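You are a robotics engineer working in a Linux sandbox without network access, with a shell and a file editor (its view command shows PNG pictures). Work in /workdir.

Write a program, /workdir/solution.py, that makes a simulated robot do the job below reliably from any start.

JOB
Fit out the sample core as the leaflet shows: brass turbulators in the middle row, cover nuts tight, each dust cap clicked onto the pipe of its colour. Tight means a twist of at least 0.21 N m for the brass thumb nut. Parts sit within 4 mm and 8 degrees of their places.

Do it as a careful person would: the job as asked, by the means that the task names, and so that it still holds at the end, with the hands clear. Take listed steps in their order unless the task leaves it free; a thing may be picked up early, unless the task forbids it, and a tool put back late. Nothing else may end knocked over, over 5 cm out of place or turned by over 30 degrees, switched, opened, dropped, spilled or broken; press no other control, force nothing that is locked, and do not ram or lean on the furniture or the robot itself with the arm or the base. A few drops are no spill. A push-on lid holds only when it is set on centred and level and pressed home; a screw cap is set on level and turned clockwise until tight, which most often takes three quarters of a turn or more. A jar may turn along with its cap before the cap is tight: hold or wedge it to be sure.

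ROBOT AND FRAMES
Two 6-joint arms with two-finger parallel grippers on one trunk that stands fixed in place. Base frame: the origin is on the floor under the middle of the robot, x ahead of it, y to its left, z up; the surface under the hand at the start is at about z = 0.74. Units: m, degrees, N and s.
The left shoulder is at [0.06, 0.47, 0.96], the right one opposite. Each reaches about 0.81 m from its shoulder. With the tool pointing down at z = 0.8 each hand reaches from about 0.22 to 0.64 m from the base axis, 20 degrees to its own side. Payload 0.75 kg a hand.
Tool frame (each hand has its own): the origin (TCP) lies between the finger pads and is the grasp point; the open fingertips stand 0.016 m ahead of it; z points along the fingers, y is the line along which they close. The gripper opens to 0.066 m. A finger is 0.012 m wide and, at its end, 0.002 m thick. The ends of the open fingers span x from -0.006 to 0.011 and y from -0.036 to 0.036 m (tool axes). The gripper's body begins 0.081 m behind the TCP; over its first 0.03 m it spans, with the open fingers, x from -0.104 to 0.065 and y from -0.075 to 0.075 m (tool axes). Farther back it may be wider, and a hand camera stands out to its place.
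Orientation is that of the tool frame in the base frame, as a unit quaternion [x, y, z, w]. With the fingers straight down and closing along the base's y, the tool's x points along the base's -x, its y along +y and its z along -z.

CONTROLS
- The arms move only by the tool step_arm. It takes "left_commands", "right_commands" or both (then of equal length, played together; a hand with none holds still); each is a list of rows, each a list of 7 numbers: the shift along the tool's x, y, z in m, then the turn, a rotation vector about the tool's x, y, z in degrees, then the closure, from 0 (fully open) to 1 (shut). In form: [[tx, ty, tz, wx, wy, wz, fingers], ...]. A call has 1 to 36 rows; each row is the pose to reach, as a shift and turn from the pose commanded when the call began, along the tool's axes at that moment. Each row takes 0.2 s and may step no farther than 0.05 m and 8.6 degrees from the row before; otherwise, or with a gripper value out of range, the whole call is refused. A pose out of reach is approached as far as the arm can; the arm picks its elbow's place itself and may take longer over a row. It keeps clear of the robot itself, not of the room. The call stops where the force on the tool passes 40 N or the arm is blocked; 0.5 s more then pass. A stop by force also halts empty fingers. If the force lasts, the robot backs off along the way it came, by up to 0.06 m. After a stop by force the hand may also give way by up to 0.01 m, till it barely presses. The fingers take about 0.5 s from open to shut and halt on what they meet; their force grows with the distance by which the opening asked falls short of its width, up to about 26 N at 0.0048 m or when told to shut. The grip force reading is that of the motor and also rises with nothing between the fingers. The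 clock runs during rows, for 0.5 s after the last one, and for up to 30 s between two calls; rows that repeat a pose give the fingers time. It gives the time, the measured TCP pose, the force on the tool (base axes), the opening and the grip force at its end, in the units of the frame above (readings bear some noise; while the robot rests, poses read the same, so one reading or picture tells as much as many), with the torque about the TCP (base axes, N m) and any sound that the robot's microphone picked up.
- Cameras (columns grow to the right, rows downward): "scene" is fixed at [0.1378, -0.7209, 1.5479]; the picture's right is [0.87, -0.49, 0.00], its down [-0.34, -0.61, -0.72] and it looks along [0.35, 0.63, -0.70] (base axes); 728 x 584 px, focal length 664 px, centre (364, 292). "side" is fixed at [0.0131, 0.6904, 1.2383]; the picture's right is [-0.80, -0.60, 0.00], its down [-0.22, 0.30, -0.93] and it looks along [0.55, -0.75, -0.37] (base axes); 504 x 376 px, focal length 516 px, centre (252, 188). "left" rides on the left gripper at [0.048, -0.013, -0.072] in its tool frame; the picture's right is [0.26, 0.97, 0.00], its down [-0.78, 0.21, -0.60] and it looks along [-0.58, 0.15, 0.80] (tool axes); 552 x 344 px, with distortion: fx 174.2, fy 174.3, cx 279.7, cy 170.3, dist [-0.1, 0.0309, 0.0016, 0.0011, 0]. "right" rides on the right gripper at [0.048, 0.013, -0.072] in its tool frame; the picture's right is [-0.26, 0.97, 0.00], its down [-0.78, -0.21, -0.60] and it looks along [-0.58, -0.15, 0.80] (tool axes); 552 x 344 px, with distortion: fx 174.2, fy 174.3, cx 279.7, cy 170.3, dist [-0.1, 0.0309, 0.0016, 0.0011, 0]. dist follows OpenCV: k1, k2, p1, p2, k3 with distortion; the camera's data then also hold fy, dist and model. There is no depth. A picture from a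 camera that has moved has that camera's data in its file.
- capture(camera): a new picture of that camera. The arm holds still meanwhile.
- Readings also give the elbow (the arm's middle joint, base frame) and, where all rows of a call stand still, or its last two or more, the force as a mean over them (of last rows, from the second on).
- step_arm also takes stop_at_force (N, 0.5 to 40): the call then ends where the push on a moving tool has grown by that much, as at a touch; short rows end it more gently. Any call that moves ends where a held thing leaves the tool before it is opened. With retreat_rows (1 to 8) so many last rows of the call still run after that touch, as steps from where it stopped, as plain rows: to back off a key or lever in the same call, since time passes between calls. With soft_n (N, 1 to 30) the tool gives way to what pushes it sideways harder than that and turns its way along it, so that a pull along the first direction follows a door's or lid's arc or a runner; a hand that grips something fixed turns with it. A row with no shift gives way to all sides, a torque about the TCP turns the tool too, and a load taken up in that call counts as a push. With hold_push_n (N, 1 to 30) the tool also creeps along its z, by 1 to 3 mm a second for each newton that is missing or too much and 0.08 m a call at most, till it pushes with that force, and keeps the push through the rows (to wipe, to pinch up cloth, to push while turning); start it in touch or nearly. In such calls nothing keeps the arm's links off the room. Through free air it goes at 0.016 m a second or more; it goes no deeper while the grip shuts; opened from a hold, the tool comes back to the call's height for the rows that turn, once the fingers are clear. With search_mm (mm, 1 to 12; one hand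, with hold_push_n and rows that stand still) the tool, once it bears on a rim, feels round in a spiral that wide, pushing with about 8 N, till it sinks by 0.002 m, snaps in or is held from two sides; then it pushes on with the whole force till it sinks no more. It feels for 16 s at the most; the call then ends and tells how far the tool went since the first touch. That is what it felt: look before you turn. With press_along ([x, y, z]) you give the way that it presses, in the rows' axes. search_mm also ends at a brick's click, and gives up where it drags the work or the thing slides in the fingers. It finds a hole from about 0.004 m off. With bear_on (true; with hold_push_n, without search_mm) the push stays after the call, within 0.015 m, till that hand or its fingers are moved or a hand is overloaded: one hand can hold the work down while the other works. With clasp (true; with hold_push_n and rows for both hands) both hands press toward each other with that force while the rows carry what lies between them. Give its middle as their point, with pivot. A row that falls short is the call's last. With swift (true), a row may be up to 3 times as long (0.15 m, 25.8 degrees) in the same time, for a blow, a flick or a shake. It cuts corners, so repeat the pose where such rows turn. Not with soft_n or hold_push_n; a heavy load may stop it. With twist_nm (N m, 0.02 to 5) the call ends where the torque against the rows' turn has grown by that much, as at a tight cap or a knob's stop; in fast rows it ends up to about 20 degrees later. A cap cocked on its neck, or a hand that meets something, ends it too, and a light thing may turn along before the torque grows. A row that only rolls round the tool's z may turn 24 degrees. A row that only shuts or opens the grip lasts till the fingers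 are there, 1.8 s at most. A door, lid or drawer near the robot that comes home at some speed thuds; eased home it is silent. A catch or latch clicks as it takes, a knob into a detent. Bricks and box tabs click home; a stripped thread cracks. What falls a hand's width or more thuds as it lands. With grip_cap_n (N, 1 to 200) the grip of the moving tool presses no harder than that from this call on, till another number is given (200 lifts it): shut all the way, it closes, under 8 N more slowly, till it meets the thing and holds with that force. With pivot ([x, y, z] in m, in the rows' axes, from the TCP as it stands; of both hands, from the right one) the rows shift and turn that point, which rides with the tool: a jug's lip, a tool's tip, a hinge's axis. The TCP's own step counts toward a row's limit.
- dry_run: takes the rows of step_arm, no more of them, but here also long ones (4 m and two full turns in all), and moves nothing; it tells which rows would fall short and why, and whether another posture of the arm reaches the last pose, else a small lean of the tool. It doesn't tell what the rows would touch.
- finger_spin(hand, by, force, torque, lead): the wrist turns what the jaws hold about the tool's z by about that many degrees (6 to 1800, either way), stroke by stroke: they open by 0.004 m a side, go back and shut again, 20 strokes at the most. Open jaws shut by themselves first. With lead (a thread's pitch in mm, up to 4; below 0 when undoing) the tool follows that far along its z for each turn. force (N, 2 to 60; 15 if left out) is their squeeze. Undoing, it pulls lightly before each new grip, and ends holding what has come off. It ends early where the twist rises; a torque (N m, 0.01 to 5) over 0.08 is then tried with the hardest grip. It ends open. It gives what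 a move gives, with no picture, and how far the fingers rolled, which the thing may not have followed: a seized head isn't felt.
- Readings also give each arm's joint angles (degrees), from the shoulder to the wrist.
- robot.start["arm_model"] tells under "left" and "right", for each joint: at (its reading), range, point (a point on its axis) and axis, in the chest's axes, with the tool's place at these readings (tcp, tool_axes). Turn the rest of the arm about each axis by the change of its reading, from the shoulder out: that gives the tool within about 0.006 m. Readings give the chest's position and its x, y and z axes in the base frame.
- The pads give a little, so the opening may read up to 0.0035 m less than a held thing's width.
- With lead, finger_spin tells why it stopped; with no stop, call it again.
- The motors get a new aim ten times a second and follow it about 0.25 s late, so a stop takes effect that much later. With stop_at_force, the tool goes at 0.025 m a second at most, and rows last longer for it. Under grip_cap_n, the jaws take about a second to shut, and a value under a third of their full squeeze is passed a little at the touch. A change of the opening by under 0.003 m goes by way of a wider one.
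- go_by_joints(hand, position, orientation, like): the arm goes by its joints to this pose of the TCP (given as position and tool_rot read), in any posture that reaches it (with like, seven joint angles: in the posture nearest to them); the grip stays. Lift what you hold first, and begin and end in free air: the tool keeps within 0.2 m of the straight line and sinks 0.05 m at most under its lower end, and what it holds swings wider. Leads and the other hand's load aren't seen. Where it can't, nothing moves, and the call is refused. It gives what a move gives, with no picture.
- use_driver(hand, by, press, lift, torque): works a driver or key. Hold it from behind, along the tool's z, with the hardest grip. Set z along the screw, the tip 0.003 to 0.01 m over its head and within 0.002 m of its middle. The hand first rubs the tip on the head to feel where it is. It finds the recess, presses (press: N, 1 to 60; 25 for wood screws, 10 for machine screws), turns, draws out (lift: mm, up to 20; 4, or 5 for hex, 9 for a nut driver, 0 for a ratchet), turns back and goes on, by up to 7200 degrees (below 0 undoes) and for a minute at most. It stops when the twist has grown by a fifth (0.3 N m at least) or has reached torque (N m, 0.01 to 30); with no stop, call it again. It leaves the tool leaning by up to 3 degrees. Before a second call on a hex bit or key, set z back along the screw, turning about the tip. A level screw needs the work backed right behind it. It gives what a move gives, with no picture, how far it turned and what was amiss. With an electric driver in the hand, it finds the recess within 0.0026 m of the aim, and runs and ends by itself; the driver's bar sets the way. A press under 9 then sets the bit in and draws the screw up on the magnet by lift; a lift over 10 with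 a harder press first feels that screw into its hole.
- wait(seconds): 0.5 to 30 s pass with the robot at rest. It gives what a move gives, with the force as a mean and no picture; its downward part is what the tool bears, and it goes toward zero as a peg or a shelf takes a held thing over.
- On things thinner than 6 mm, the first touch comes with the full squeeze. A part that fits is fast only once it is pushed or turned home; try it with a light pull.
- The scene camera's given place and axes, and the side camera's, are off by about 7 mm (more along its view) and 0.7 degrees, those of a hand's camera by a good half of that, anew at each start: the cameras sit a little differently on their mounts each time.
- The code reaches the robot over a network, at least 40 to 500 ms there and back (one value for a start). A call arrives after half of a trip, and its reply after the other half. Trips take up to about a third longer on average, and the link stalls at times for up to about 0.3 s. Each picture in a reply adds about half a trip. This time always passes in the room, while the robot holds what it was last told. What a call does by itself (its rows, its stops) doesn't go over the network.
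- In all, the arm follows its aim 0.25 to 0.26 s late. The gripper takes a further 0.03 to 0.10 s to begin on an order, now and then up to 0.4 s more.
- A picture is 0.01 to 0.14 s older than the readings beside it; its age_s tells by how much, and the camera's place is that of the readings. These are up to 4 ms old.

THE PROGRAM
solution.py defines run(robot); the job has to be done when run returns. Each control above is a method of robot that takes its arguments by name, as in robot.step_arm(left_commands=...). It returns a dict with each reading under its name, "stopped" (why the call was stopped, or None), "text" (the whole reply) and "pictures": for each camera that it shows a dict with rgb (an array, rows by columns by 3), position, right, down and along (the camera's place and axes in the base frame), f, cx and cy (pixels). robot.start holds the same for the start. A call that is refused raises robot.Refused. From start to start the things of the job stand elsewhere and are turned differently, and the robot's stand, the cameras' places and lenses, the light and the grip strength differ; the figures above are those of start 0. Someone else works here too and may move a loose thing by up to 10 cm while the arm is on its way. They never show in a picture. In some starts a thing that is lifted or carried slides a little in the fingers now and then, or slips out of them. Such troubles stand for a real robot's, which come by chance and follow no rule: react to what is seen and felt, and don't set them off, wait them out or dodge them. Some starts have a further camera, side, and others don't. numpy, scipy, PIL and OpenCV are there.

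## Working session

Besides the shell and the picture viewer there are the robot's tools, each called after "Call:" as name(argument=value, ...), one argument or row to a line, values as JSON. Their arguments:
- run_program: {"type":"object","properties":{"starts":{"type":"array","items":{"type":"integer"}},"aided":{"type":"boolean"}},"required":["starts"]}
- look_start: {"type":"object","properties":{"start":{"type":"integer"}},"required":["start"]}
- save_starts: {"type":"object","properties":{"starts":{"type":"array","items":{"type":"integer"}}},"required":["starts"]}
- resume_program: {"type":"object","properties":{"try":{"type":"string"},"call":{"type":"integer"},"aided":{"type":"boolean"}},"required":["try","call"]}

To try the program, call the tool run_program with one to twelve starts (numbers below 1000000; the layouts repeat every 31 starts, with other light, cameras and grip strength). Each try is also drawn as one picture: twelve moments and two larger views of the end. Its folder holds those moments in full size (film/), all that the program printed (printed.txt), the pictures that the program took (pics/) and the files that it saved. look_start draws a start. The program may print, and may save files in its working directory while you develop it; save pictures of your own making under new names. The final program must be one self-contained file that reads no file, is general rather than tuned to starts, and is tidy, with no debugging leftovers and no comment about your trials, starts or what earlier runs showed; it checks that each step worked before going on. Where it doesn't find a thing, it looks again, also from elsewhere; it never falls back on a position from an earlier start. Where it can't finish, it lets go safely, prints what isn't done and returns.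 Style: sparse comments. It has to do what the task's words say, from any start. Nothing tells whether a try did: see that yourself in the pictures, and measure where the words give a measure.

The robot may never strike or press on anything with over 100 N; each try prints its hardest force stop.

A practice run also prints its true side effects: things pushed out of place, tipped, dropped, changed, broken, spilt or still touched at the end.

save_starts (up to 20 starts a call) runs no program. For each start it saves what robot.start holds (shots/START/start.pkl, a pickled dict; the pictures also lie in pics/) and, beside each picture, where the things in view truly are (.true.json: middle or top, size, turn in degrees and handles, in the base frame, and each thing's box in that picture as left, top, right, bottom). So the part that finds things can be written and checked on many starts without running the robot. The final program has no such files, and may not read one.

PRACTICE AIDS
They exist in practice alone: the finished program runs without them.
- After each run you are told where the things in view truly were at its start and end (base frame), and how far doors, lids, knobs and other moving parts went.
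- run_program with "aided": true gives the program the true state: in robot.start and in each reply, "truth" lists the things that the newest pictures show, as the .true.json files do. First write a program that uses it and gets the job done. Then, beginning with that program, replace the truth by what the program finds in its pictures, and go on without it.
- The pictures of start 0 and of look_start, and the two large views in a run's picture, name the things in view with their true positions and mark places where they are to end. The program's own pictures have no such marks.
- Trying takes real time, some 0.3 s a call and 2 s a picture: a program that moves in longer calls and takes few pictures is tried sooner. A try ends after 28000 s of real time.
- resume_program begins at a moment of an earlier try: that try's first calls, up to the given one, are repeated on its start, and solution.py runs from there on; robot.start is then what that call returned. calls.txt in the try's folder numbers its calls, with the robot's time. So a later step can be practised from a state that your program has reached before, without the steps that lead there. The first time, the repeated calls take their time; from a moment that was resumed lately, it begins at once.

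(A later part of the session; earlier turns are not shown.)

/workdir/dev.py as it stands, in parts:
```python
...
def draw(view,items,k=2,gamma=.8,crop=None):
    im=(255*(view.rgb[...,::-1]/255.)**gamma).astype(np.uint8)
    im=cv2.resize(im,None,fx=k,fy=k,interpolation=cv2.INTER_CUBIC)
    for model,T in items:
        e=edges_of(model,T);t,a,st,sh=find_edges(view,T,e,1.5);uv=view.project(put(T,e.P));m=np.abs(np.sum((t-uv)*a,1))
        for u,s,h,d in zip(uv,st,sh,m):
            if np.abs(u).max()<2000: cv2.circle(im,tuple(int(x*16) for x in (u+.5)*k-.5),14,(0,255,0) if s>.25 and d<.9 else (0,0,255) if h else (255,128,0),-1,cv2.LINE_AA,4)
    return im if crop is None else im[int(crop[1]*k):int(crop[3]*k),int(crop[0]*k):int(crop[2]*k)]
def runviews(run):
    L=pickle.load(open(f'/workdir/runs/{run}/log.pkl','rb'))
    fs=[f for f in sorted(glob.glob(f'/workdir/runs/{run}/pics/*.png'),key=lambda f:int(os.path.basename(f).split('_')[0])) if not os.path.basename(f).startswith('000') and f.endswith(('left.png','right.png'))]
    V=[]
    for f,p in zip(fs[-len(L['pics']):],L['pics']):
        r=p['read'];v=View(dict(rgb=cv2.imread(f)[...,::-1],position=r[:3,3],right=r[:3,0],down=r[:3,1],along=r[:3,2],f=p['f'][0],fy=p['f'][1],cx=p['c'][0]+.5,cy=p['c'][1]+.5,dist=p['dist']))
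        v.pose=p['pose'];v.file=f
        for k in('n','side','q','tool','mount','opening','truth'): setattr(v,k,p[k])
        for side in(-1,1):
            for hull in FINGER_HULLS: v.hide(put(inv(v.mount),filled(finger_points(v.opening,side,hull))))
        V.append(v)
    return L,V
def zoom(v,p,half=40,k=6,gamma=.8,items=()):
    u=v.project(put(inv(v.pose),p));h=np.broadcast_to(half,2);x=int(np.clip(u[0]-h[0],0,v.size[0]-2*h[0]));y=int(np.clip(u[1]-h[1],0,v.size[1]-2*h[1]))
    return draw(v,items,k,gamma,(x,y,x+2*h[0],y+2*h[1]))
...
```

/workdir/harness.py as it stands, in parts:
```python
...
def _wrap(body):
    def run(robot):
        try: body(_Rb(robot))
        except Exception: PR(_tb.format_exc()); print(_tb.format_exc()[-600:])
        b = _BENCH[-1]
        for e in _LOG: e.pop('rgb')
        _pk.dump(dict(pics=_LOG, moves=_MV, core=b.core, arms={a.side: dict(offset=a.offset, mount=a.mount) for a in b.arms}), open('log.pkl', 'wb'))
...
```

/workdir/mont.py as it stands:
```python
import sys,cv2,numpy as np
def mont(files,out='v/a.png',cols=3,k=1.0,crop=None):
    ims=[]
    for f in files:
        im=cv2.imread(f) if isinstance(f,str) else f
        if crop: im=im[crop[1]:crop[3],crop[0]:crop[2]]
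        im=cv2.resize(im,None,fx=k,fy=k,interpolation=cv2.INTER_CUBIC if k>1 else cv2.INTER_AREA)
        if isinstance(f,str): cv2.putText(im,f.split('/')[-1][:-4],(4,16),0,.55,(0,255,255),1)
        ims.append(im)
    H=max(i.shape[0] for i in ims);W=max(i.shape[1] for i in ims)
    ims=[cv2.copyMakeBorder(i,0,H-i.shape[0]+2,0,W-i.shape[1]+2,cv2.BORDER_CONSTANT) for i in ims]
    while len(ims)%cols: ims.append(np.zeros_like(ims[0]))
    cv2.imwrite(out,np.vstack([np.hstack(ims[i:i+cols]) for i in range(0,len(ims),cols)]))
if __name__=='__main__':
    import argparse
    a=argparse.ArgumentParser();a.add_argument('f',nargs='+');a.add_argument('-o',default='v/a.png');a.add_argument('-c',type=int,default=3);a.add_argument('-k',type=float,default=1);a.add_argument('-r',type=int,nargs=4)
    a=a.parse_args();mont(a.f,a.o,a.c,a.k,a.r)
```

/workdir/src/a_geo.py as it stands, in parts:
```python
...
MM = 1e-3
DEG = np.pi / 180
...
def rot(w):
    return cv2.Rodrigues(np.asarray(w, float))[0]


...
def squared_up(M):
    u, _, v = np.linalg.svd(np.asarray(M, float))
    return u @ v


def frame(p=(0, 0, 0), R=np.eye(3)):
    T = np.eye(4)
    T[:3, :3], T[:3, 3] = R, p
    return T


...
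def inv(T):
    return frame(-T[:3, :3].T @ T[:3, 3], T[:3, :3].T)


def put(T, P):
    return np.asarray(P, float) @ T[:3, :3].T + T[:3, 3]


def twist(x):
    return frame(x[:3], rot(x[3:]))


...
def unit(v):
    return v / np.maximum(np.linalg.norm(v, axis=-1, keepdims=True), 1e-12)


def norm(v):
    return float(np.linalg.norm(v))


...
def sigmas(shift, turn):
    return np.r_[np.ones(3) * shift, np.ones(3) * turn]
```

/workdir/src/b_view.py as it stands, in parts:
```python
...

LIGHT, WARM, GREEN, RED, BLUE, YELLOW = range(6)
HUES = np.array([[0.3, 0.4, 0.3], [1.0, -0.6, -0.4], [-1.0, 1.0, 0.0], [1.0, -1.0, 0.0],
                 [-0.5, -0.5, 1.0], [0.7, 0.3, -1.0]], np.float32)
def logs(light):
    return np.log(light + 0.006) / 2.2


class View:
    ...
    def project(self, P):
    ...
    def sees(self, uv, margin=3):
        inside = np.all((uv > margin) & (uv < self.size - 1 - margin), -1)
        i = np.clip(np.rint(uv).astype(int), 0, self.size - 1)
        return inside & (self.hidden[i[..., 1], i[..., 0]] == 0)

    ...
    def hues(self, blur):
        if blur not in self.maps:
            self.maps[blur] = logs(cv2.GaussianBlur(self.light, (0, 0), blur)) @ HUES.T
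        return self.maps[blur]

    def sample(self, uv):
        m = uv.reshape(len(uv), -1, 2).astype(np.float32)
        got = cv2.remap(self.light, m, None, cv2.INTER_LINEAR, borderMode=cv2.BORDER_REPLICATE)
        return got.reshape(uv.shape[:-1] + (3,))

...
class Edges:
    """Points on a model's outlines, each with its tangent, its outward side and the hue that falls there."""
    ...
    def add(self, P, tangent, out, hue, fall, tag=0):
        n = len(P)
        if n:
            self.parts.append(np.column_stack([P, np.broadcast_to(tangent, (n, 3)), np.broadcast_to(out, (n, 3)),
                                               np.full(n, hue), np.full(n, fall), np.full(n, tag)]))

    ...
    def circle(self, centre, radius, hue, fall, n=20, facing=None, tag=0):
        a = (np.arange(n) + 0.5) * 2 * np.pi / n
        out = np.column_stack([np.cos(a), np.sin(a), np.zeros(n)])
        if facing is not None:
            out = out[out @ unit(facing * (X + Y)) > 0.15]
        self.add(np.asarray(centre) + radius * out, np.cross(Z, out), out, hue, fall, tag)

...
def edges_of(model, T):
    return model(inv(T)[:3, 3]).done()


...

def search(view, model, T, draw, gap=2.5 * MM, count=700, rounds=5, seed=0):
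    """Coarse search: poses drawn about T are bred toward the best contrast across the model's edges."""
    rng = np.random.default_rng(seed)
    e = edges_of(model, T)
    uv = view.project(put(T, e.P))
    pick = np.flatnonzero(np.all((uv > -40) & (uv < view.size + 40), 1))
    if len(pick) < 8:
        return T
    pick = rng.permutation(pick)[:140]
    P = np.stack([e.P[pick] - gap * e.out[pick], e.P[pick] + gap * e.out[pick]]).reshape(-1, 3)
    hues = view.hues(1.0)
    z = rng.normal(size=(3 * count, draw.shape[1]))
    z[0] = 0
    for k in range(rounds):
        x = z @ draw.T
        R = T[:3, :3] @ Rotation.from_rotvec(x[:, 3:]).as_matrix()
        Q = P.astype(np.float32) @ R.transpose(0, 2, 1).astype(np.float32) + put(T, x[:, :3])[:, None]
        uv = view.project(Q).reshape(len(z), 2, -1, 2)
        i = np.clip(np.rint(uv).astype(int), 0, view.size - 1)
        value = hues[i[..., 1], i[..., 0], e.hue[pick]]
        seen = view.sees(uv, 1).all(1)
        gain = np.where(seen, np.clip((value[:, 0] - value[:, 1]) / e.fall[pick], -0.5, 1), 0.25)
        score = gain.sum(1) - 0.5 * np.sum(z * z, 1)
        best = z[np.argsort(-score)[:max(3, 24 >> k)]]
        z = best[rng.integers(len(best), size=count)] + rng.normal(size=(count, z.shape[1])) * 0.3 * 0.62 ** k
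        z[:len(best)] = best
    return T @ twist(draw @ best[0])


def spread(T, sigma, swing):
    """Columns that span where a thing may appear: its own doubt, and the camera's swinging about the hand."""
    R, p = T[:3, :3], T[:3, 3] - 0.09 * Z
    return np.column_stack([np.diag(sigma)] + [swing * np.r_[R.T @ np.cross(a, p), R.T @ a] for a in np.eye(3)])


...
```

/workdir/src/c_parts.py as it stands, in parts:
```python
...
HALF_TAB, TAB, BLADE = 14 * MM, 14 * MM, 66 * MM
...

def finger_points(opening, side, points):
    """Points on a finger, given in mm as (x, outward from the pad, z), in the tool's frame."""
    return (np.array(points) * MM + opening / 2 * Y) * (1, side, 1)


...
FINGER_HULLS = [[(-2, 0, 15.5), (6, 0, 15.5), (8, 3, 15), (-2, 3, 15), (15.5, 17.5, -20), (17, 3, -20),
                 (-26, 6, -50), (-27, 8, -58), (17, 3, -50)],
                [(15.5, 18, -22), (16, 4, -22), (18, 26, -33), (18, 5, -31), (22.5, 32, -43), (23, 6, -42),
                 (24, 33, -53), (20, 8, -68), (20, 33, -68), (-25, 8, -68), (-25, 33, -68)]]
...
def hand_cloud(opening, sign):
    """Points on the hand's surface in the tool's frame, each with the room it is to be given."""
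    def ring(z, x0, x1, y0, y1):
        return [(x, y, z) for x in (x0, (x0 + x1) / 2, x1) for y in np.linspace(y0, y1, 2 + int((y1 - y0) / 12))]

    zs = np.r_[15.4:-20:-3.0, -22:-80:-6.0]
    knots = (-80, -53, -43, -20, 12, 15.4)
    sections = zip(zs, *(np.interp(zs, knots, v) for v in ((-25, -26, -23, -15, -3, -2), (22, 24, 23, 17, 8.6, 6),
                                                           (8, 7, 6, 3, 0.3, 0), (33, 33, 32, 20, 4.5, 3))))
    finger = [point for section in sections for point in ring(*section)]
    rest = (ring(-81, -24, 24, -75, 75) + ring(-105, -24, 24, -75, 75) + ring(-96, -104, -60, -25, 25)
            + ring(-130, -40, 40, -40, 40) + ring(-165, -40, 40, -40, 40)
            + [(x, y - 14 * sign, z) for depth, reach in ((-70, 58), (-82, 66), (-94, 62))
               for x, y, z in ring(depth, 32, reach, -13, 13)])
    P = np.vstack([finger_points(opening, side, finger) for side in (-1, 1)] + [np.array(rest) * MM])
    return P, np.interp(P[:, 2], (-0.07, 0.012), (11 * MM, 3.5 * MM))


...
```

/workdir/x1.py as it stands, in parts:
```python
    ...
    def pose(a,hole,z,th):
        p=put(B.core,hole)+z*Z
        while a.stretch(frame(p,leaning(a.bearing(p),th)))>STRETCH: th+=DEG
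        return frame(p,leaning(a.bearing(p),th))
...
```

```bash
cd /workdir && sed -i 's/print(_tb.format_exc()\[-600:\])/print(_tb.format_exc().strip().split("\\n")[-1])/' harness.py; for s in 0 4 8 16; do echo == $s; grep -E "MOVE|held|>>" runs/018_start$s/log.txt | cut -c1-220; done; for s in 8 16; do grep -B18 Traceback runs/018_start$s/log.txt | cut -c1-190; done
```

```text
== 0
[48] MOVE left 2 1 steel 4.8 [ 55.   -70.97 -47.7 ] skew 5
[56] held [-0.44  0.74 -0.32 -0.48 -0.26  0.02]
[66] MOVE left 7 2 steel 9.9 [ 55.   -76.91 -20.69] skew -1
[75] held [-0.07 -1.01 -1.33 -0.59 -0.31 -0.46]
[86] MOVE right 14 0 steel 2.8 [ 52.    -0.07 -15.56] skew 21
[95] held [ 0.37  0.11 -1.38  0.06 -0.02 -0.41]
[106] MOVE left 0 2 steel 3.8 [ 55.   -77.67 -20.69] skew -2
[116] held [ 0.39  0.12 -0.34 -0.5  -0.35 -0.42]
[126] MOVE left 6 3 steel 3.8 [ 46.   -70.08 -38.53] skew 6
[136] held [ 0.1  -1.81 -0.7  -0.53 -0.06 -0.15]
[147] MOVE left 1 4 brass 3.9 [ 58.   -74.54 -40.51] skew 1
[158] held [ 0.07 -1.46 -0.75 -0.78 -0.13 -0.07]
[170] MOVE left 8 5 brass 2.1 [ 55.  -73.4 -33.6] skew 3
[181] held [-0.01  0.13  1.81 -0.36 -0.45 -0.1 ]
[193] MOVE left 3 6 brass 1.3 [ 46.   -73.65 -31.52] skew 2
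[202] held [-0.52 -0.82 -0.64 -0.47 -0.12 -0.23]
[212] MOVE left 4 7 steel 3.5 [ 58.   -75.47 -38.37] skew 0
[221] held [-0.   -0.29 -0.31 -0.37 -0.49 -0.35]
[233] MOVE left 5 8 steel 1.8 [ 52.   -71.9  -66.56] skew 4
[242] held [ 0.33 -0.3  -0.5  -0.58 -0.46 -0.31]
[252] MOVE left 10 9 steel 1.3 [ 43.   -73.79 -39.59] skew 2
[263] held [-0.42  0.26 -0.37 -0.43 -0.26  0.01]
[274] MOVE left 11 10 steel 1.1 [ 34.   -70.39 -47.45] skew 6
[284] held [ 0.65 -0.89  1.37 -0.25 -0.32 -0.05]
== 4
[48] MOVE left 2 1 steel 8.1 [ 55.   -70.39 -37.51] skew 2
[56] held [-0.45 -1.19 -1.24 -0.49 -0.1  -0.48]
    H=s.slots+s.tubes;PR('MOVE',arm.side,H.index(a),H.index(b)-12,a.metal,'%.1f'%plan[0],np.array(plan[1:])/DEG,'skew %.0f'%(wrap(plan[2]-a.yaw,np.pi)/DEG));_mv(s,arm,a,b,plan)
    self.insert(arm, target, held, second)
== 8
[48] MOVE left 7 6 steel 9.5 [ 58.   -95.86 -19.24] skew 0
[56] held [ 0.33 -0.01 -0.42 -0.32 -0.09 -0.14]
[66] MOVE right 18 2 steel 2.8 [55.    4.85 16.93] skew 24
[76] held [ 0.58 -0.51  0.99 -0.32  0.13 -0.37]
[87] MOVE left 11 6 steel 9.7 [ 58.   -85.65 -19.24] skew 10
[98] held [-0.82  1.02  1.07 -0.02 -0.1  -0.08]
[109] MOVE right 18 1 steel 2.8 [55.    4.85 14.34] skew 24
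[119] held [ 0.06 -0.15 -0.27 -0.32 -0.16 -0.1 ]
[129] MOVE left 5 6 steel 9.5 [ 58.   -89.02 -19.24] skew 7
[140] held [ 0.09  0.18  0.9  -0.17 -0.34 -0.35]
[150] MOVE right 18 0 steel 3.5 [ 55.     4.85 -13.43] skew 24
[161] held [-1.15 -0.79  1.8  -0.42 -0.04 -0.15]
[172] MOVE left 6 3 steel 4.8 [ 52.   -89.31 -41.45] skew 7
[183] held [ 0.2  -1.02  0.89 -0.18 -0.15 -0.27]
[194] MOVE left 1 5 brass 5.1 [ 58.   -95.27 -36.33] skew 1
[203] held [ 0.19 -1.69 -0.97 -0.45 -0.17  0.02]
[213] MOVE left 8 6 brass 9.6 [ 58.   -92.21 -19.24] skew 4
[222] held [ 0.28 -1.29 -1.08 -0.32 -0.54 -0.32]
[234] MOVE right 18 4 brass 2.7 [58.   -0.15 14.58] skew 19
[244] held [ 0.15 -0.43  1.74 -0.16 -0.18 -0.16]
[255] MOVE left 3 6 brass 2.9 [ 55.   -96.53 -29.24] skew -1
[264] held [-1.14 -2.16 -2.04 -0.43 -0.08 -0.08]
[274] MOVE left 2 10 steel 7.1 [ 58.   -91.15  -9.93] skew 5
[285] held [-0.03 -1.24 -0.11 -0.41 -0.09 -0.51]
    H=s.slots+s.tubes;PR('MOVE',arm.side,H.index(a),H.index(b)-12,a.metal,'%.1f'%plan[0],np.array(plan[1:])/DEG,'skew %.0f'%(wrap(plan[2]-a.yaw,np.pi)/DEG));_mv(s,arm,a,b,plan)
    self.insert(arm, target, held, second)
== 16
[48] MOVE left 0 1 steel 6.1 [ 55.    42.19 -48.  ] skew -9
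[58] held [ 0.37 -0.81  1.79  0.53 -0.83  0.16]
[68] MOVE left 7 2 steel 11.2 [ 55.    51.43 -20.98] skew 1
[79] held [ 0.35  1.02 -0.17  0.4  -0.21  0.33]
[89] MOVE right 14 0 steel 2.7 [ 55.    -5.19 -15.68] skew 16
[100] held [-0.34 -0.39  0.35 -0.47 -0.26 -0.27]
[110] MOVE left 2 2 steel 4.9 [ 55.    47.97 -20.98] skew -3
[119] held [-0.54 -0.04 -1.32  0.45 -0.36  0.26]
[129] MOVE left 5 3 steel 5.0 [ 46.    46.8  -43.81] skew -4
[138] held [-0.69 -0.65  0.08  0.47 -0.36  0.3 ]
    H=s.slots+s.tubes;PR('MOVE',arm.side,H.index(a),H.index(b)-12,a.metal,'%.1f'%plan[0],np.array(plan[1:])/DEG,'skew %.0f'%(wrap(plan[2]-a.yaw,np.pi)/DEG));_mv(s,arm,a,b,plan)
    self.insert(arm, target, held, second)
[275]   mv l 1 [570.5  -26.09 863.36] q [ 47.  54.  56. -38.  25.  48.] lag [-0.12 -3.55 -0.03 -0.31 -0.14  0.42] F [-0.8  0.8 -2.5] M [-0.08, -0.07, -0.04] op 9.6 0.1 t 450.9 
[276]   mv l 18 [477.68 228.76 853.31] q [   8.   34.  102.   75.   63. -131.] lag [-0.32 -0.44  0.29  0.3  -0.05  0.11] F [ 0.1 -0.6  2.4] M [-0.1, 0.05, -0.16] op 15.6 0.0 t 455.1 
[277]   mv l 3 [475.82 229.17 848.36] q [   8.   34.  102.   75.   63. -132.] lag [-0.34 -0.28  0.26  0.32 -0.13 -0.08] F [ 1.3 -0.3  1.6] M [-0.06, 0.09, -0.15] op 15.6 0.0 t 456.4 
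[278]   mv l 3 [474.91 230.33 841.31] q [   8.   35.  103.   76.   62. -133.] lag [-0.2  -0.35  0.06  0.11 -0.23  0.18] F [ 1.3 -0.2  1.9] M [-0.11, 0.09, -0.17] op 15.6 0.1 t 457.6 
[279]   mv l 3 [475.16 229.49 835.09] q [   8.   36.  103.   76.   62. -134.] lag [-0.05 -0.2  -0.61  0.03  0.08 -0.15] F [-4.3  1.7  2.6] M [-0.07, 0.08, -0.14] op 15.6 0.1 t 458.9 
[280]   mv l 2 [474.6  229.54 829.63] q [   8.   37.  102.   76.   62. -134.] lag [-0.35 -0.31 -0.4   0.53 -0.12 -0.43] F [-5.8  0.3  2.4] M [-0.01, 0.04, -0.09] op 15.6 0.1 t 459.9 
[281]   mv l 2 [475.91 230.29 829.23] q [   8.   37.  102.   76.   62. -134.] lag [-0.25 -0.29 -0.47  0.44 -0.03 -0.39] F [-4.8  0.6  2.8] M [-0.01, 0.02, -0.03] op 15.6 0.1 t 460.9 
[282]   mv l 2 [476.   230.07 829.14] q [   8.   37.  102.   76.   62. -135.] lag [ 0.06 -0.3   0.07  0.45 -0.04 -0.13] F [-0.2 -0.2  1.8] M [-0.13, 0.07, -0.11] op 15.6 0.0 t 462.0 
[283]   mv l 5 [476.59 229.66 829.02] q [   8.   37.  102.   77.   62. -135.] lag [ 0.08 -0.39 -0.09 -0.26  0.03  0.09] F [1.6 1.  3.5] M [0.0, 0.03, -0.09] op 0.8 32.6 t 464.0 
[284]   mv l 7 [476.33 230.29 901.91] q [   8.   27.  102.   71.   65. -123.] lag [ 0.03 -2.57 -0.54  0.05  0.5  -0.03] F [-0.9 -0.2 -3.7] M [0.05, -0.13, 0.17] op 0.8 32.8 t 466.1 
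[285] held [-0.03 -1.24 -0.11 -0.41 -0.09 -0.51]
[286]   mv l 22 [538.96 -15.58 912.1 ] q [ 54.  50.  58. -58.  45.  80.] lag [ 0.21 -0.89  0.63 -0.38 -0.35  0.3 ] F [ 1.3 -2.   2.2] M [0.09, 0.07, 0.17] op 0.8 32.7 t 471.5 
[288]   mv l 2 [537.49 -13.39 903.1 ] q [ 54.  50.  59. -59.  44.  81.] lag [-0.05 -0.87 -0.06 -0.11  0.08  0.07] F [ 2.2 -3.4  0.9] M [0.08, 0.07, 0.14] op 0.8 33.3 t 472.8 
[289]   mv l 2 [537.82 -13.27 902.91] q [ 54.  50.  59. -59.  45.  81.] lag [-0.02 -0.74 -0.57 -0.32 -0.    0.19] F [-5.5  7.3  0.3] M [0.08, -0.01, 0.06] op 0.8 33.1 t 473.8 
[290]   mv l 4 [538.22 -14.22 888.69] q [ 54.  51.  60. -61.  44.  84.] lag [ 0.24 -0.35 -0.18 -0.18  0.09 -0.01] F [ 1.8 -1.5  2.4] M [0.09, 0.06, 0.13] op 0.8 32.6 t 475.2 
[291]   mv l 5 [537.56 -15.08 864.74] q [ 54.  53.  60. -64.  42.  88.] lag [ 0.13 -0.64  0.32 -0.19 -0.06 -0.08] F [0.3 0.1 2.2] M [-0.09, 0.06, -0.05] op 0.8 32.8 t 476.9 
[292]   mv l 4 [538.04 -13.22 845.76] q [ 54.  55.  61. -68.  41.  92.] lag [-0.08 -0.16  0.05  0.03  0.12 -0.08] F [ 1.2 -1.2  2.9] M [0.02, -0.05, 0.15] op 0.8 32.8 t 478.3 
[293]   mv l 3 [538.52 -12.69 838.04] q [ 54.  56.  61. -69.  41.  94.] lag [ 0.26  0.38  0.21 -0.42 -0.11  0.56] F [-2.4  2.5  7.4] M [-0.03, 0.07, 0.08] op 0.8 32.8 t 479.6 
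[295] Traceback (most recent call last):
[129] MOVE left 5 3 steel 5.0 [ 46.    46.8  -43.81] skew -4
[130]   mv l 1 [549.48 -44.36 861.19] q [ 53.  57.  51. -47.  33.  63.] lag [ 0.03 -3.22 -0.99  0.21  0.37 -0.3 ] F [ 1.4 -1.4 -5.2] M [-0.1, -0.08, -0.07] op 9.7 0.1 t 201.9 
[131]   mv l 9 [471.57 237.25 856.37] q [ 46.  34.  93. -49.  67. 121.] lag [-0.15 -0.22  0.27 -0.49 -0.11  0.22] F [ 0.8 -1.4  2.1] M [0.07, 0.08, 0.1] op 15.7 0.0 t 205.4 
[132]   mv l 3 [470.54 240.1  848.44] q [ 46.  34.  94. -50.  66. 122.] lag [-0.14 -0.2   0.16 -0.46 -0.03  0.17] F [ 0.4 -1.6  2. ] M [0.11, 0.07, 0.11] op 15.7 0.0 t 206.6 
[133]   mv l 2 [470.66 240.57 843.42] q [ 46.  35.  94. -50.  65. 123.] lag [-0.12 -0.2   0.19 -0.46 -0.03  0.21] F [ 0.5 -1.4  3.3] M [0.04, 0.04, 0.12] op 15.7 0.1 t 207.6 
[134]   mv l 3 [470.78 240.73 837.4 ] q [ 46.  36.  94. -50.  65. 123.] lag [-0.09 -0.12  0.24 -0.48 -0.07  0.34] F [ 0.9 -1.7  2.8] M [0.09, 0.04, 0.11] op 15.7 0.1 t 208.8 
[135]   mv l 2 [470.12 241.39 830.58] q [ 46.  36.  94. -51.  64. 124.] lag [ 0.18 -0.26  0.15 -0.43 -0.08  0.08] F [-0.1 -0.3  2.7] M [0.12, 0.04, 0.1] op 15.7 0.1 t 209.8 
[136]   mv l 5 [470.42 241.57 830.28] q [ 46.  36.  94. -51.  64. 124.] lag [ 0.17 -0.31  0.09 -0.2  -0.02  0.25] F [0.9 0.3 1.6] M [0.02, 0.02, 0.05] op 0.5 32.8 t 211.5 
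[137]   mv l 7 [468.74 242.54 901.91] q [ 46.  29.  92. -47.  71. 115.] lag [ 0.17 -2.67 -0.57 -0.3   0.12  0.02] F [-0.3  0.  -3.6] M [-0.05, -0.08, -0.13] op 0.5 33.0 t 213.5 
[138] held [-0.69 -0.65  0.08  0.47 -0.36  0.3 ]
[139]   mv l 16 [560.07  -6.5  915.9 ] q [43. 45. 59.  3. 29. -1.] lag [ 0.02 -0.49 -0.08 -0.13  0.04  0.19] F [-3.2  1.3  1.1] M [-0.07, -0.09, 0.02] op 0.5 33.1 t 219.4 
[141]   mv l 2 [559.55  -6.71 910.8 ] q [43. 46. 59.  3. 29. -1.] lag [ 0.29 -0.61  0.35 -0.26 -0.39  0.19] F [ 1.9 -1.3  3.1] M [0.1, 0.14, -0.02] op 0.5 32.8 t 220.5 
[142]   mv l 3 [556.82  -6.54 903.51] q [43. 46. 60.  2. 27. -1.] lag [ 0.15 -0.55  0.03  0.06 -0.26 -0.18] F [ 1.8 -2.7  2.5] M [0.08, 0.13, -0.01] op 0.5 33.2 t 221.7 
[143]   mv l 2 [557.41  -7.22 903.7 ] q [43. 46. 60.  3. 28. -1.] lag [-0.13 -0.68 -0.06 -0.07 -0.54  0.17] F [ 0.1 -0.2  2.3] M [0.08, 0.11, -0.03] op 0.5 33.0 t 222.6 
[144]   mv l 4 [557.6   -5.95 887.98] q [43. 47. 61.  4. 26. -2.] lag [-0.05 -0.4   0.09 -0.59 -0.56  0.71] F [ 1.1 -1.9  2.9] M [0.14, 0.12, -0.01] op 0.5 33.1 t 224.0 
[145]   mv l 4 [558.66  -6.88 866.36] q [43. 49. 62.  4. 23. -3.] lag [-0.02 -0.62  0.42 -0.74 -0.67  0.89] F [ 0.4 -0.9  3.7] M [0.17, 0.1, -0.01] op 0.5 33.3 t 225.4 
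[146]   mv l 4 [558.51  -7.12 845.33] q [43. 51. 62.  5. 20. -3.] lag [-0.03 -0.63  0.65 -0.94 -0.75  0.97] F [ 2.7 -1.1  1.5] M [0.14, 0.11, -0.05] op 0.5 32.7 t 226.8 
[147]   mv l 3 [558.73  -7.54 842.71] q [43. 51. 63.  5. 18. -3.] lag [-0.08  0.18  0.39 -0.96 -0.33  0.87] F [ 2.1 -3.1  7.1] M [0.2, 0.27, -0.01] op 0.5 33.3 t 228.0 
[149] Traceback (most recent call last):
```

```bash
cd /workdir && python mont.py $(ls runs/018_start8/pics/*.png | tail -5) runs/018_start8/film/$(ls runs/018_start8/film | tail -1) $(ls runs/018_start16/pics/*.png | tail -3) -c 3 -r 0 0 552 344; ls runs/018_start8/film runs/018_start8; tail -3 runs/018_start8/calls.txt
```

```text
runs/018_start8:
calls.txt
film
film.png
log.pkl
log.txt
pics
printed.txt
solution.py

runs/018_start8/film:
00_0s.png
01_24s.png
02_51s.png
03_76s.png
04_103s.png
05_135s.png
06_164s.png
07_209s.png
08_270s.png
09_337s.png
10_415s.png
11_480s.png
293 479.6 s step_arm
294 479.7 s capture
295 479.9 s capture
```

View /workdir/v/a.png

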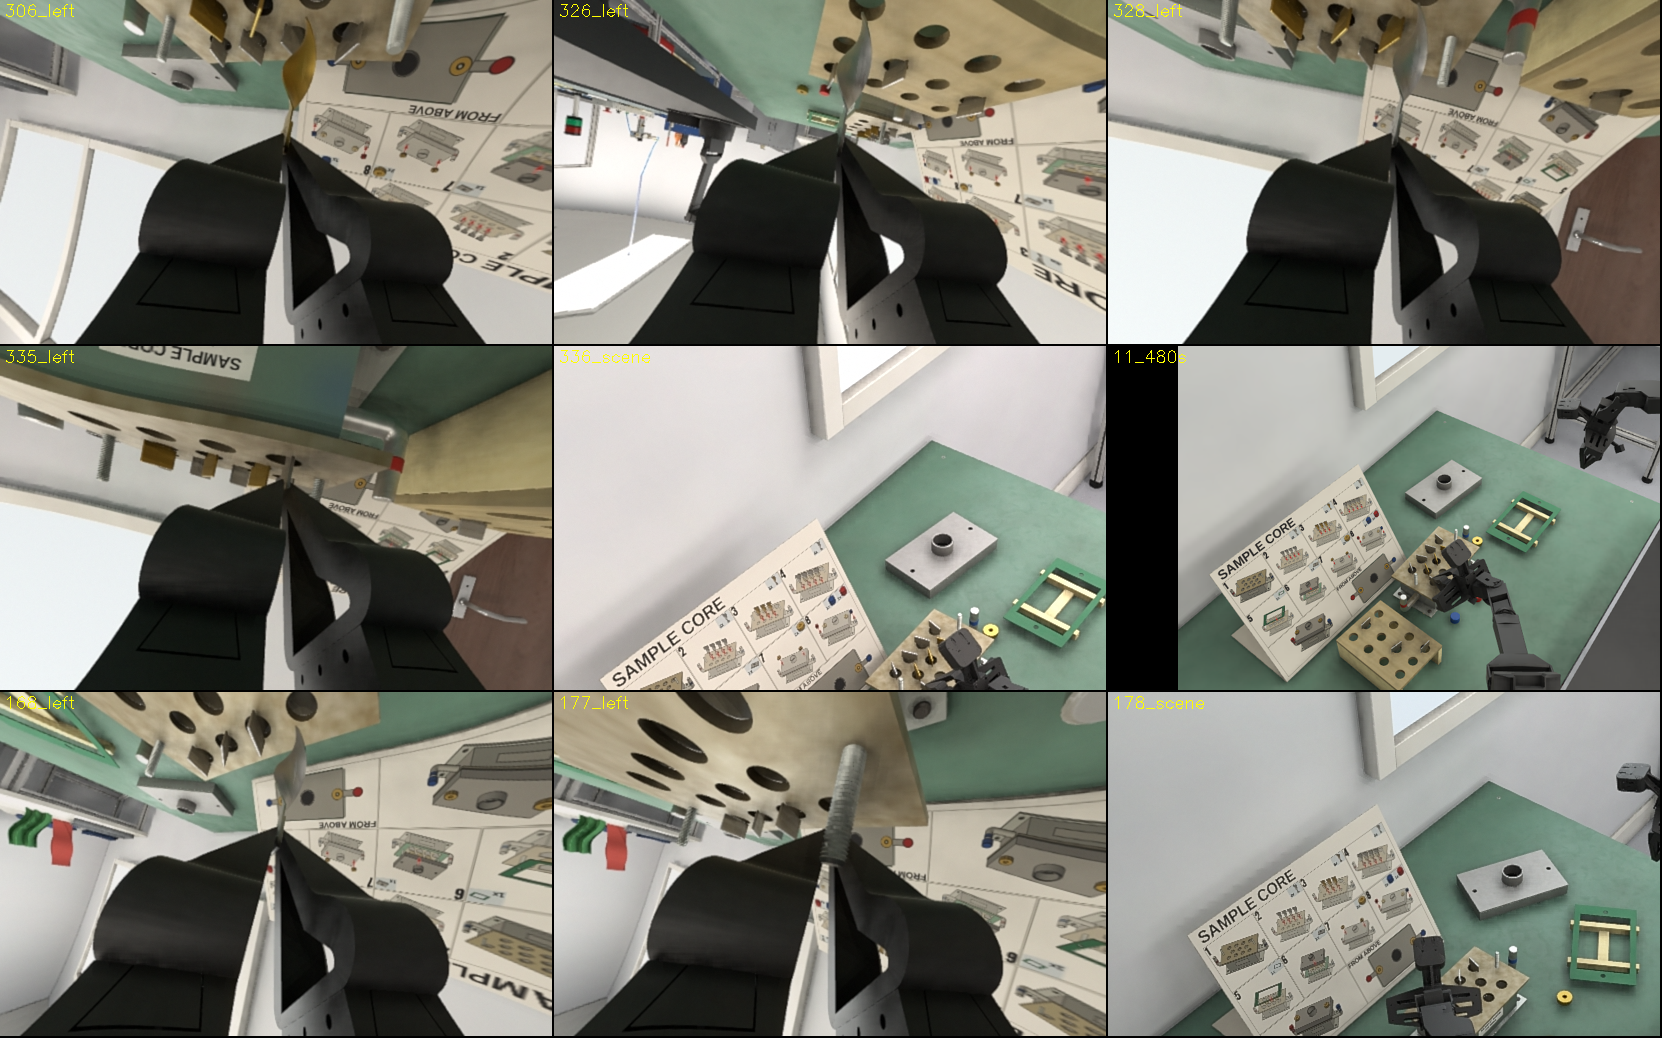

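```bash
cd /workdir && python - <<'EOF'
p=open('dev.py').read()
p=p.replace("        for side in(-1,1):\n            for hull in FINGER_HULLS: v.hide","        v.log=p\n        for side in(-1,1):\n            for hull in FINGER_HULLS: v.hide")
open('dev.py','w').write(p)
EOF
cat > t23.py <<'EOF'
from dev import *
from scipy.optimize import minimize
D=[]
for r in('018_start0','018_start8','018_start16'):
    L,V=runviews(r)
    for v,w in zip(V,V[1:]):
        if 'held' in v.log:
            h=v.log['held'];y=h[:3,0];y=unit(y*(X+Z));z=h[:3,2]*(X+Z);z=unit(z);H=frame(h[:3,3]*(X+Z),np.column_stack([np.cross(np.cross(z,y),z),np.cross(z,y),z]));H[:3,:3]=squared_up(H[:3,:3])
            D+=[(v,inv(v.mount)@H,r),(w,inv(v.mount)@H,r)]
print(len(D))
S=np.linspace(0,66,12)*MM
s=np.linspace(8,65,39)*MM
def blade(x):
    a=np.interp(s,S,x[:12])*DEG*5;r=np.interp(s,S,x[12:24])*MM
    o=np.column_stack([np.cos(a),np.sin(a),0*a]);P=np.vstack([o*r[:,None]-s[:,None]*Z,-o*r[:,None]-s[:,None]*Z]);return P,np.vstack([np.gradient(P[:len(s)],axis=0),np.gradient(P[len(s):],axis=0)])
def score(v,T,P,t,show=False):
    Q=put(T,P);uv=v.project(Q);al=unit(v.project(Q+1e-2*t@T[:3,:3].T)-uv);ac=np.column_stack([-al[:,1],al[:,0]])
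    d=(logs(v.sample((uv+ac)[None]))-logs(v.sample((uv-ac)[None])))[0]@HUES[[LIGHT,WARM,GREEN]].T*(1,2,2)
    if show:
        im=draw(v,[],4,.9)
        for u in uv: cv2.circle(im,tuple(int(x) for x in (u+.5)*4),1,(0,0,255),-1)
        c=uv.mean(0);return im[0:560,int(c[0]*4-100):int(c[0]*4+100)]
    return np.tanh(np.linalg.norm(d,axis=1)/.25)
x0=np.r_[S/MM*190/66/5,[9.3]*10,7.5,3];x=x0.copy()
Ts=[T for v,T,r in D]
for it in range(3):
    def f(x):
        P,t=blade(x);return -np.mean([score(v,T,P,t).mean() for (v,_,_),T in zip(D,Ts)][::2])+.0003*np.sum(np.diff(x[:12],2)**2)+.0002*np.sum(np.diff(x[12:],2)**2)
    r=minimize(f,x,method='Powell',options=dict(xtol=.1,ftol=1e-3,maxiter=2));x=r.x;print(r.fun,x[:12]*5,x[12:])
    P,t=blade(x);E=[]
    for i,(v,T,_) in enumerate(D):
        r=minimize(lambda z:-score(v,T@twist(z*sigmas(MM,DEG)),P,t).mean()+.01*z@z,np.zeros(6),method='Powell',options=dict(xtol=.1,ftol=1e-3,maxiter=2));Ts[i]=T@twist(r.x*sigmas(MM,DEG));E.append(np.r_[r.x,r.fun])
    print(np.mean(E,0),np.std(E,0))
print(np.array(E)[:,6])
pickle.dump(x,open('blade.pkl','wb'))
mont([score(D[i][0],Ts[i],P,t,True) for i in(0,1,4,5,10,11,22,23,26,27,42,43,46,47,48,49)],cols=8)
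EOF
python t23.py
```

```text
58
-0.745763144518267 [ 15.     6.09  18.37  40.64  64.12  85.18 110.55 132.78 153.18 173.54 184.88 193.87] [8.32 8.84 9.06 9.38 9.2  9.14 9.1  9.25 9.06 9.1  5.26 1.05]
[-0.08  0.15 -0.04 -0.12 -0.24 -0.14 -0.79] [0.76 0.21 0.48 0.23 0.29 0.22 0.11]
-0.8104853745792691 [ -9.27   5.    19.14  38.8   61.34  85.88 109.47 132.45 153.78 171.95 183.7  191.42] [7.47 7.92 8.98 9.76 9.38 9.13 9.09 9.19 9.19 8.55 5.33 0.33]
[-0.08  0.18  0.01 -0.09 -0.2  -0.1  -0.8 ] [0.79 0.31 0.46 0.33 0.27 0.25 0.11]
-0.8148907532170259 [ -9.15   5.04  19.15  38.8   61.34  85.23 109.4  132.46 153.83 171.71 181.32 189.23] [5.63 7.18 8.98 9.74 9.33 9.11 9.09 9.19 9.19 8.41 5.13 0.08]
[-0.08  0.19  0.03 -0.09 -0.2  -0.04 -0.8 ] [0.76 0.31 0.49 0.33 0.32 0.25 0.11]
[-0.78 -0.86 -0.75 -0.68 -0.75 -0.75 -0.82 -0.72 -0.83 -0.68 -0.93 -0.96 -0.96 -0.96 -0.96 -0.96 -0.73 -0.79 -0.85 -0.87 -0.84 -0.73 -0.8  -0.78 -0.74 -0.79 -0.74 -0.68 -0.65 -0.72 -0.66 -0.74 -0.71 -0.74 -0.71 -0.78
 -0.8  -0.83 -0.94 -0.95 -0.94 -0.91 -0.9  -0.9  -0.96 -0.95 -0.81 -0.35 -0.77 -0.85 -0.77 -0.76 -0.72 -0.76 -0.83 -0.79 -0.81 -0.79]
```

View /workdir/v/a.png

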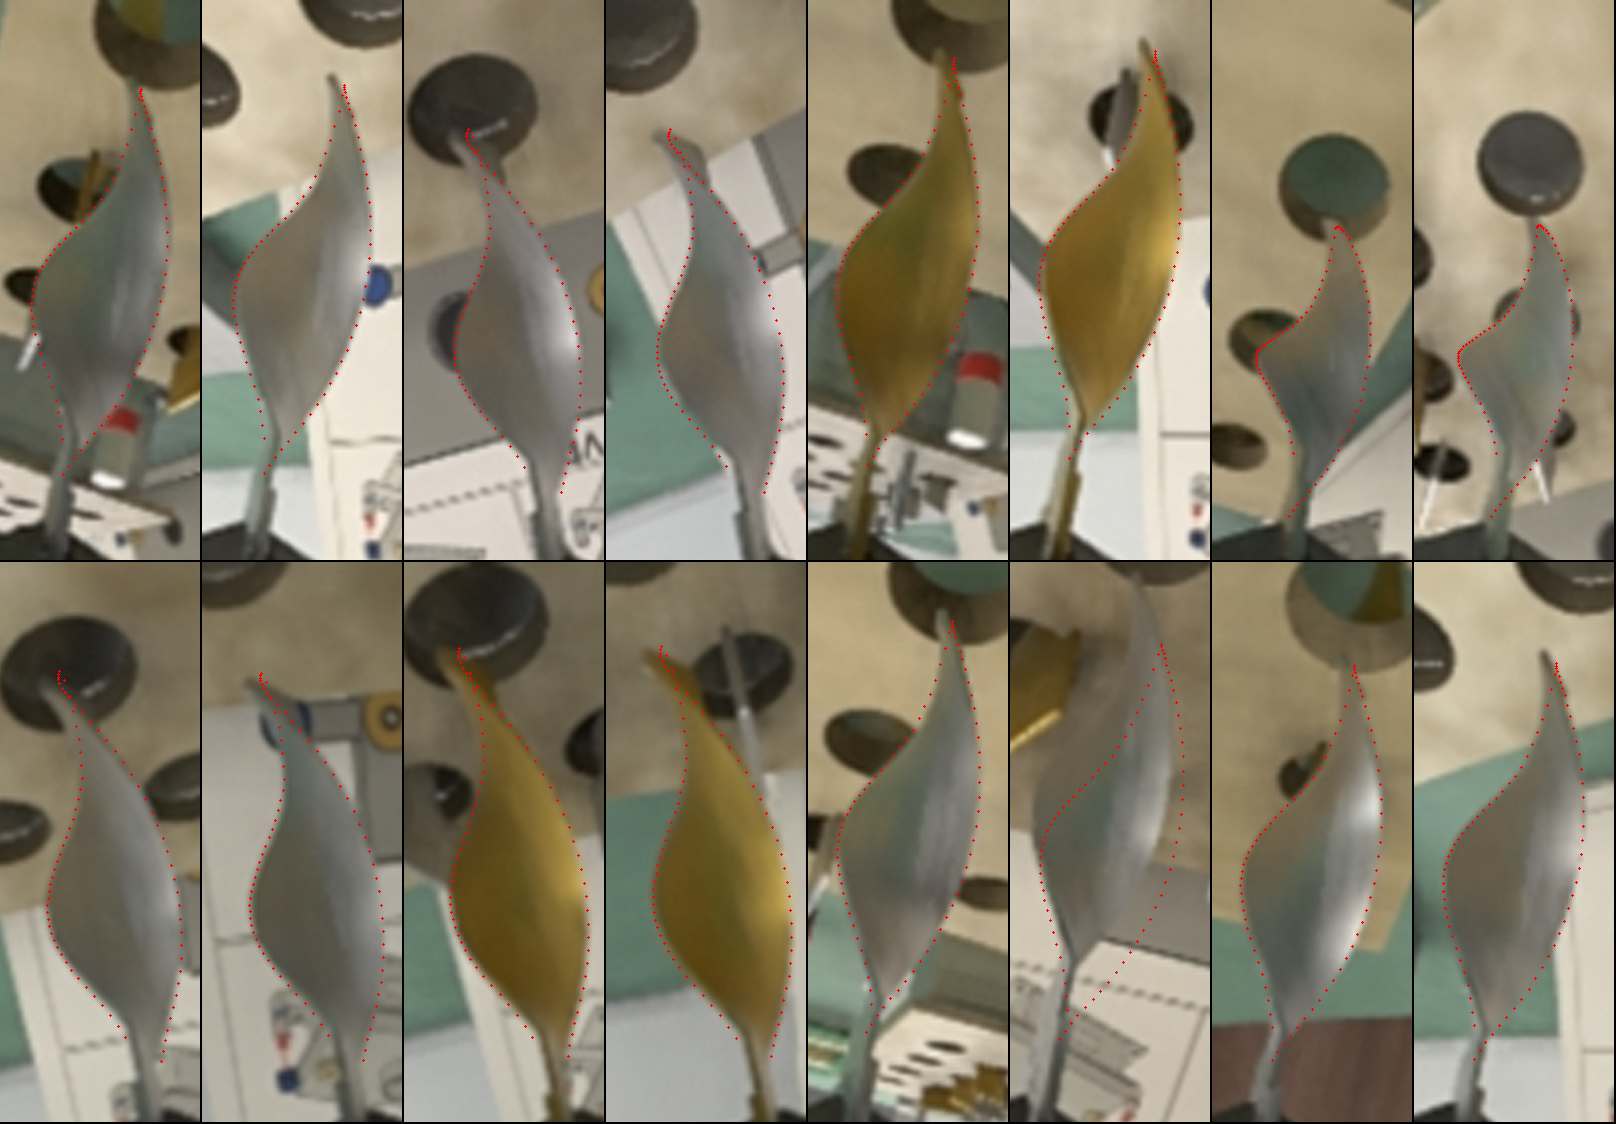

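```bash
cd /workdir && python - <<'EOF'
p=open('src/b_view.py').read()
a=p.index('def search(');b=p.index('def spread(')
p=p[:a]+'''def contrast(view, e, T, moves, gap, pick=slice(None)):
    """How well each of a model's edge points lies on an edge of the picture, for many moves of a pose."""
    P = np.stack([e.P[pick] - gap * e.out[pick], e.P[pick] + gap * e.out[pick]]).reshape(-1, 3)
    R = T[:3, :3] @ Rotation.from_rotvec(moves[:, 3:]).as_matrix()
    Q = P.astype(np.float32) @ R.transpose(0, 2, 1).astype(np.float32) + put(T, moves[:, :3])[:, None]
    uv = view.project(Q).reshape(len(moves), 2, -1, 2)
    i = np.clip(np.rint(uv).astype(int), 0, view.size - 1)
    if e.hue[0] == ANY:
        value = view.hues(0.7)[i[..., 1], i[..., 0], :3] * (1, 2, 2)
        gain = np.tanh(np.linalg.norm(value[:, 0] - value[:, 1], axis=-1) / e.fall[pick])
    else:
        value = view.hues(1.0)[i[..., 1], i[..., 0], e.hue[pick]]
        gain = np.clip((value[:, 0] - value[:, 1]) / e.fall[pick], -0.5, 1)
    return np.where(view.sees(uv, 1).all(1), gain, 0.25)


def search(view, model, T, draw, gap=2.5 * MM, count=700, rounds=5):
    """Coarse search: poses drawn about T are bred toward the best contrast across the model's edges."""
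    rng = np.random.default_rng(0)
    e = edges_of(model, T)
    uv = view.project(put(T, e.P))
    pick = np.flatnonzero(np.all((uv > -40) & (uv < view.size + 40), 1))
    if len(pick) < 8:
        return T
    pick = rng.permutation(pick)[:140]
    z = rng.normal(size=(3 * count, draw.shape[1]))
    z[0] = 0
    for k in range(rounds):
        score = contrast(view, e, T, z @ draw.T, gap, pick).sum(1) - 0.5 * np.sum(z * z, 1)
        best = z[np.argsort(-score)[:max(3, 24 >> k)]]
        z = best[rng.integers(len(best), size=count)] + rng.normal(size=(count, z.shape[1])) * 0.3 * 0.62 ** k
        z[:len(best)] = best
    return T @ twist(draw @ best[0])


'''+p[b:]
p=p.replace("BLUE, YELLOW = range(6)","BLUE, YELLOW, ANY = range(7)")
open('src/b_view.py','w').write(p)
p=open('src/c_parts.py').read()
p=p.replace('''def finger_points(''','''def blade_model(eye):
    """A turbulator's blade, half a turn of twist below the tab's foot."""
    e = Edges()
    u = np.linspace(0.22, 0.95, 36)
    turn = 185 * DEG * u * u * (3 - 2 * u)
    for side in (-1, 1):
        out = side * np.column_stack([np.cos(turn), np.sin(turn), 0 * u])
        P = out * np.interp(u, (0.82, 1), (9.1 * MM, 4 * MM))[:, None] - BLADE * u[:, None] * Z
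        tangent, sight = unit(np.gradient(P, axis=0)), unit(P - eye)
        e.add(P, tangent, unit(np.cross(tangent, sight)), ANY, 0.25)
    return e


def finger_points(''')
p=p.replace("(8, 7, 6, 3, 0.3, 0), (33","(0, 0, 0, 0, 0, 0), (33")
p=p.replace('''    def ring(z, x0, x1, y0, y1):
        return [(x, y, z) for x in (x0, (x0 + x1) / 2, x1) for y in np.linspace(y0, y1, 2 + int((y1 - y0) / 12))]''','''    def ring(z, x0, x1, y0, y1):
        return [(x, y, z) for x in (x0, (x0 + x1) / 2, x1) for y in np.linspace(y0, y1, 2 + int((y1 - y0) / 9))]''')
open('src/c_parts.py','w').write(p)
EOF
cat > t24.py <<'EOF'
from dev import *
for r in('018_start0','018_start8','018_start16'):
    L,V=runviews(r)
    for v,w in zip(V,V[1:]):
        if 'held' in v.log:
            h=v.log['held'];H=frame(h[:3,3]*(X+Z),rot(Y*np.arctan2(h[0,2],h[2,2]))@np.diag([1,1,1.]));
            out=[]
            for u in(v,w,V[3],V[12]):
                if u.side!=v.side: continue
                T=inv(u.mount)@H;t0=time.time()
                F=search(u,blade_model,T@frame(-3*MM*Z),np.diag(np.array([1.2,.4,4,.3,1.,.5])*sigmas(MM,DEG)),.7*MM,300)
                c=contrast(u,edges_of(blade_model,F),F,np.zeros((1,6)),.7*MM).mean()
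                out.append('%.2f %s'%(c,np.round((put(inv(T)@F,-BLADE*Z)+BLADE*Z)*1e3,1)))
            print(r,v.n,*out,'%.2f'%(time.time()-t0))
EOF
python t24.py
```

```text
018_start0 56 0.85 [ 1.1 -0.1  2.4] 0.91 [ 0.5 -0.1  2.7] 0.42 [-1.5 -0.6 -0.1] 0.05
018_start0 75 0.78 [-0.3 -0.3  3.6] 0.70 [0.1 0.  2.4] 0.41 [ 1.6 -0.3  1.7] 0.06
018_start0 95 0.71 [-0.5 -0.1  1. ] 0.82 [-0.6 -0.2  1.6] 0.45 [ 1.2  0.4 -5.4] 0.05
018_start0 116 0.84 [0.5 0.3 2.4] 0.72 [-0.1 -0.   1.9] 0.41 [ 0.4 -0.5 -0.4] 0.04
018_start0 136 0.86 [0.2 0.1 2.5] 0.66 [-0.1  0.1  2.8] 0.46 [ 1.6 -0.3  0.9] 0.04
018_start0 158 0.96 [0.6 0.3 2.4] 0.98 [1.3 0.1 0.8] 0.43 [ 0.5 -0.3 -0.3] 0.05
018_start0 181 0.97 [ 0.2 -0.4  2.1] 0.98 [0.6 0.1 1.5] 0.42 [ 2.4 -0.5 -2.5] 0.05
018_start0 202 0.99 [0.2 0.2 2. ] 0.97 [0.7 0.4 1.5] 0.46 [ 1.  -0.6  1.6] 0.04
018_start0 221 0.78 [-1.  -0.2  3.8] 0.83 [ 1.3 -0.1  2. ] 0.44 [-1.2 -0.6 -0.3] 0.05
018_start0 242 0.87 [-1.1 -0.2  2.1] 0.89 [-0.5  0.1  2. ] 0.44 [ 1.2 -0.3 -1.4] 0.05
018_start0 263 0.85 [0.1 0.  1.4] 0.78 [-0.9  0.2 -0.5] 0.47 [ 1.1  0.2 -2. ] 0.05
018_start0 284 0.80 [-0.6  0.   2.4] 0.77 [0.5 0.1 1.6] 0.46 [-0.4  0.4 -7.4] 0.04
018_start8 56 0.77 [-1.6  0.   1.2] 0.82 [-0.4  0.2  0.6] 0.41 [ 0.3  0.4 -6.1] 0.04
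018_start8 76 0.79 [0.2 0.1 2.2] 0.76 [ 1.3 -0.3  1.8] 0.46 [ 0.  -0.7 -2.8] 0.04
018_start8 98 0.68 [-0.2 -0.2  1.2] 0.78 [0.1 0.2 0.5] 0.40 [ 1.  -0.2 -3.9] 0.04
018_start8 119 0.68 [ 0.5 -0.1  2.2] 0.80 [ 1.5 -0.1  1. ] 0.48 [ 1.2  0.8 -8.3] 0.04
018_start8 140 0.71 [-1.5  0.3  1.3] 0.78 [-0.5  0.4  0.5] 0.41 [-0.1  0.3 -7.2] 0.05
018_start8 161 0.74 [ 0.6 -0.2  2.3] 0.87 [0.1 0.  2. ] 0.46 [-1.3 -0.7 -2.4] 0.04
018_start8 183 0.79 [-0.9  0.   1.8] 0.88 [0.3 0.4 0.7] 0.40 [-0.2 -0.5 -0.7] 0.04
018_start8 203 0.97 [0.1 0.3 1.1] 0.98 [-0.4  0.1  0.2] 0.40 [ 0.3  0.4 -5.6] 0.05
018_start8 222 0.97 [-0.   0.1  0.3] 0.96 [-0.4  0.2  0.4] 0.41 [-0.   0.4 -5.6] 0.05
018_start8 244 0.94 [ 0.7 -0.2  0.9] 0.95 [ 1.  -0.3  1.4] 0.47 [-0.2 -0.7 -0.9] 0.04
018_start8 264 0.99 [1.  0.2 1.7] 0.97 [0.4 0.2 2.2] 0.43 [-0.4  0.3 -5.1] 0.05
018_start8 285 0.85 [-0.6  0.3  0.7] 0.62 [-1.   0.  -4.5] 0.41 [ 0.8  0.4 -6.5] 0.04
018_start16 58 0.80 [-2.  -0.1  1.6] 0.88 [-0.2  0.1  0.6] 0.46 [-0.3 -0.5  1.5] 0.04
018_start16 79 0.80 [-0.7  0.4  0.8] 0.78 [-1.2  0.3  1.4] 0.45 [-1.1  0.3 -1.4] 0.04
018_start16 100 0.74 [-1.4  0.1  0.8] 0.82 [-1.2 -0.2  1.2] 0.49 [-1.4 -0.1 -8. ] 0.04
018_start16 119 0.88 [-0.4  0.3  2. ] 0.79 [-0.2  0.1  1.2] 0.47 [-0.6  0.2 -0. ] 0.04
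018_start16 138 0.85 [-0.4  0.2  1.2] 0.79 [-0.1  0.2  1.3] 0.48 [ 1.  -0.4  5.7] 0.03
```

```bash
cd /workdir && cat > t25.py <<'EOF'
from dev import *
L,V=runviews('018_start0');C=L['core']
mont([zoom(v,C[:3,3],(130,90),3) for v in V[-2:]],cols=2)
for v in V[-2:]: print(put(inv(C),v.pose[:3,3]))
EOF
python t25.py
```

```text
[-0.09  0.09  0.16]
[-0.15  0.03  0.13]
```

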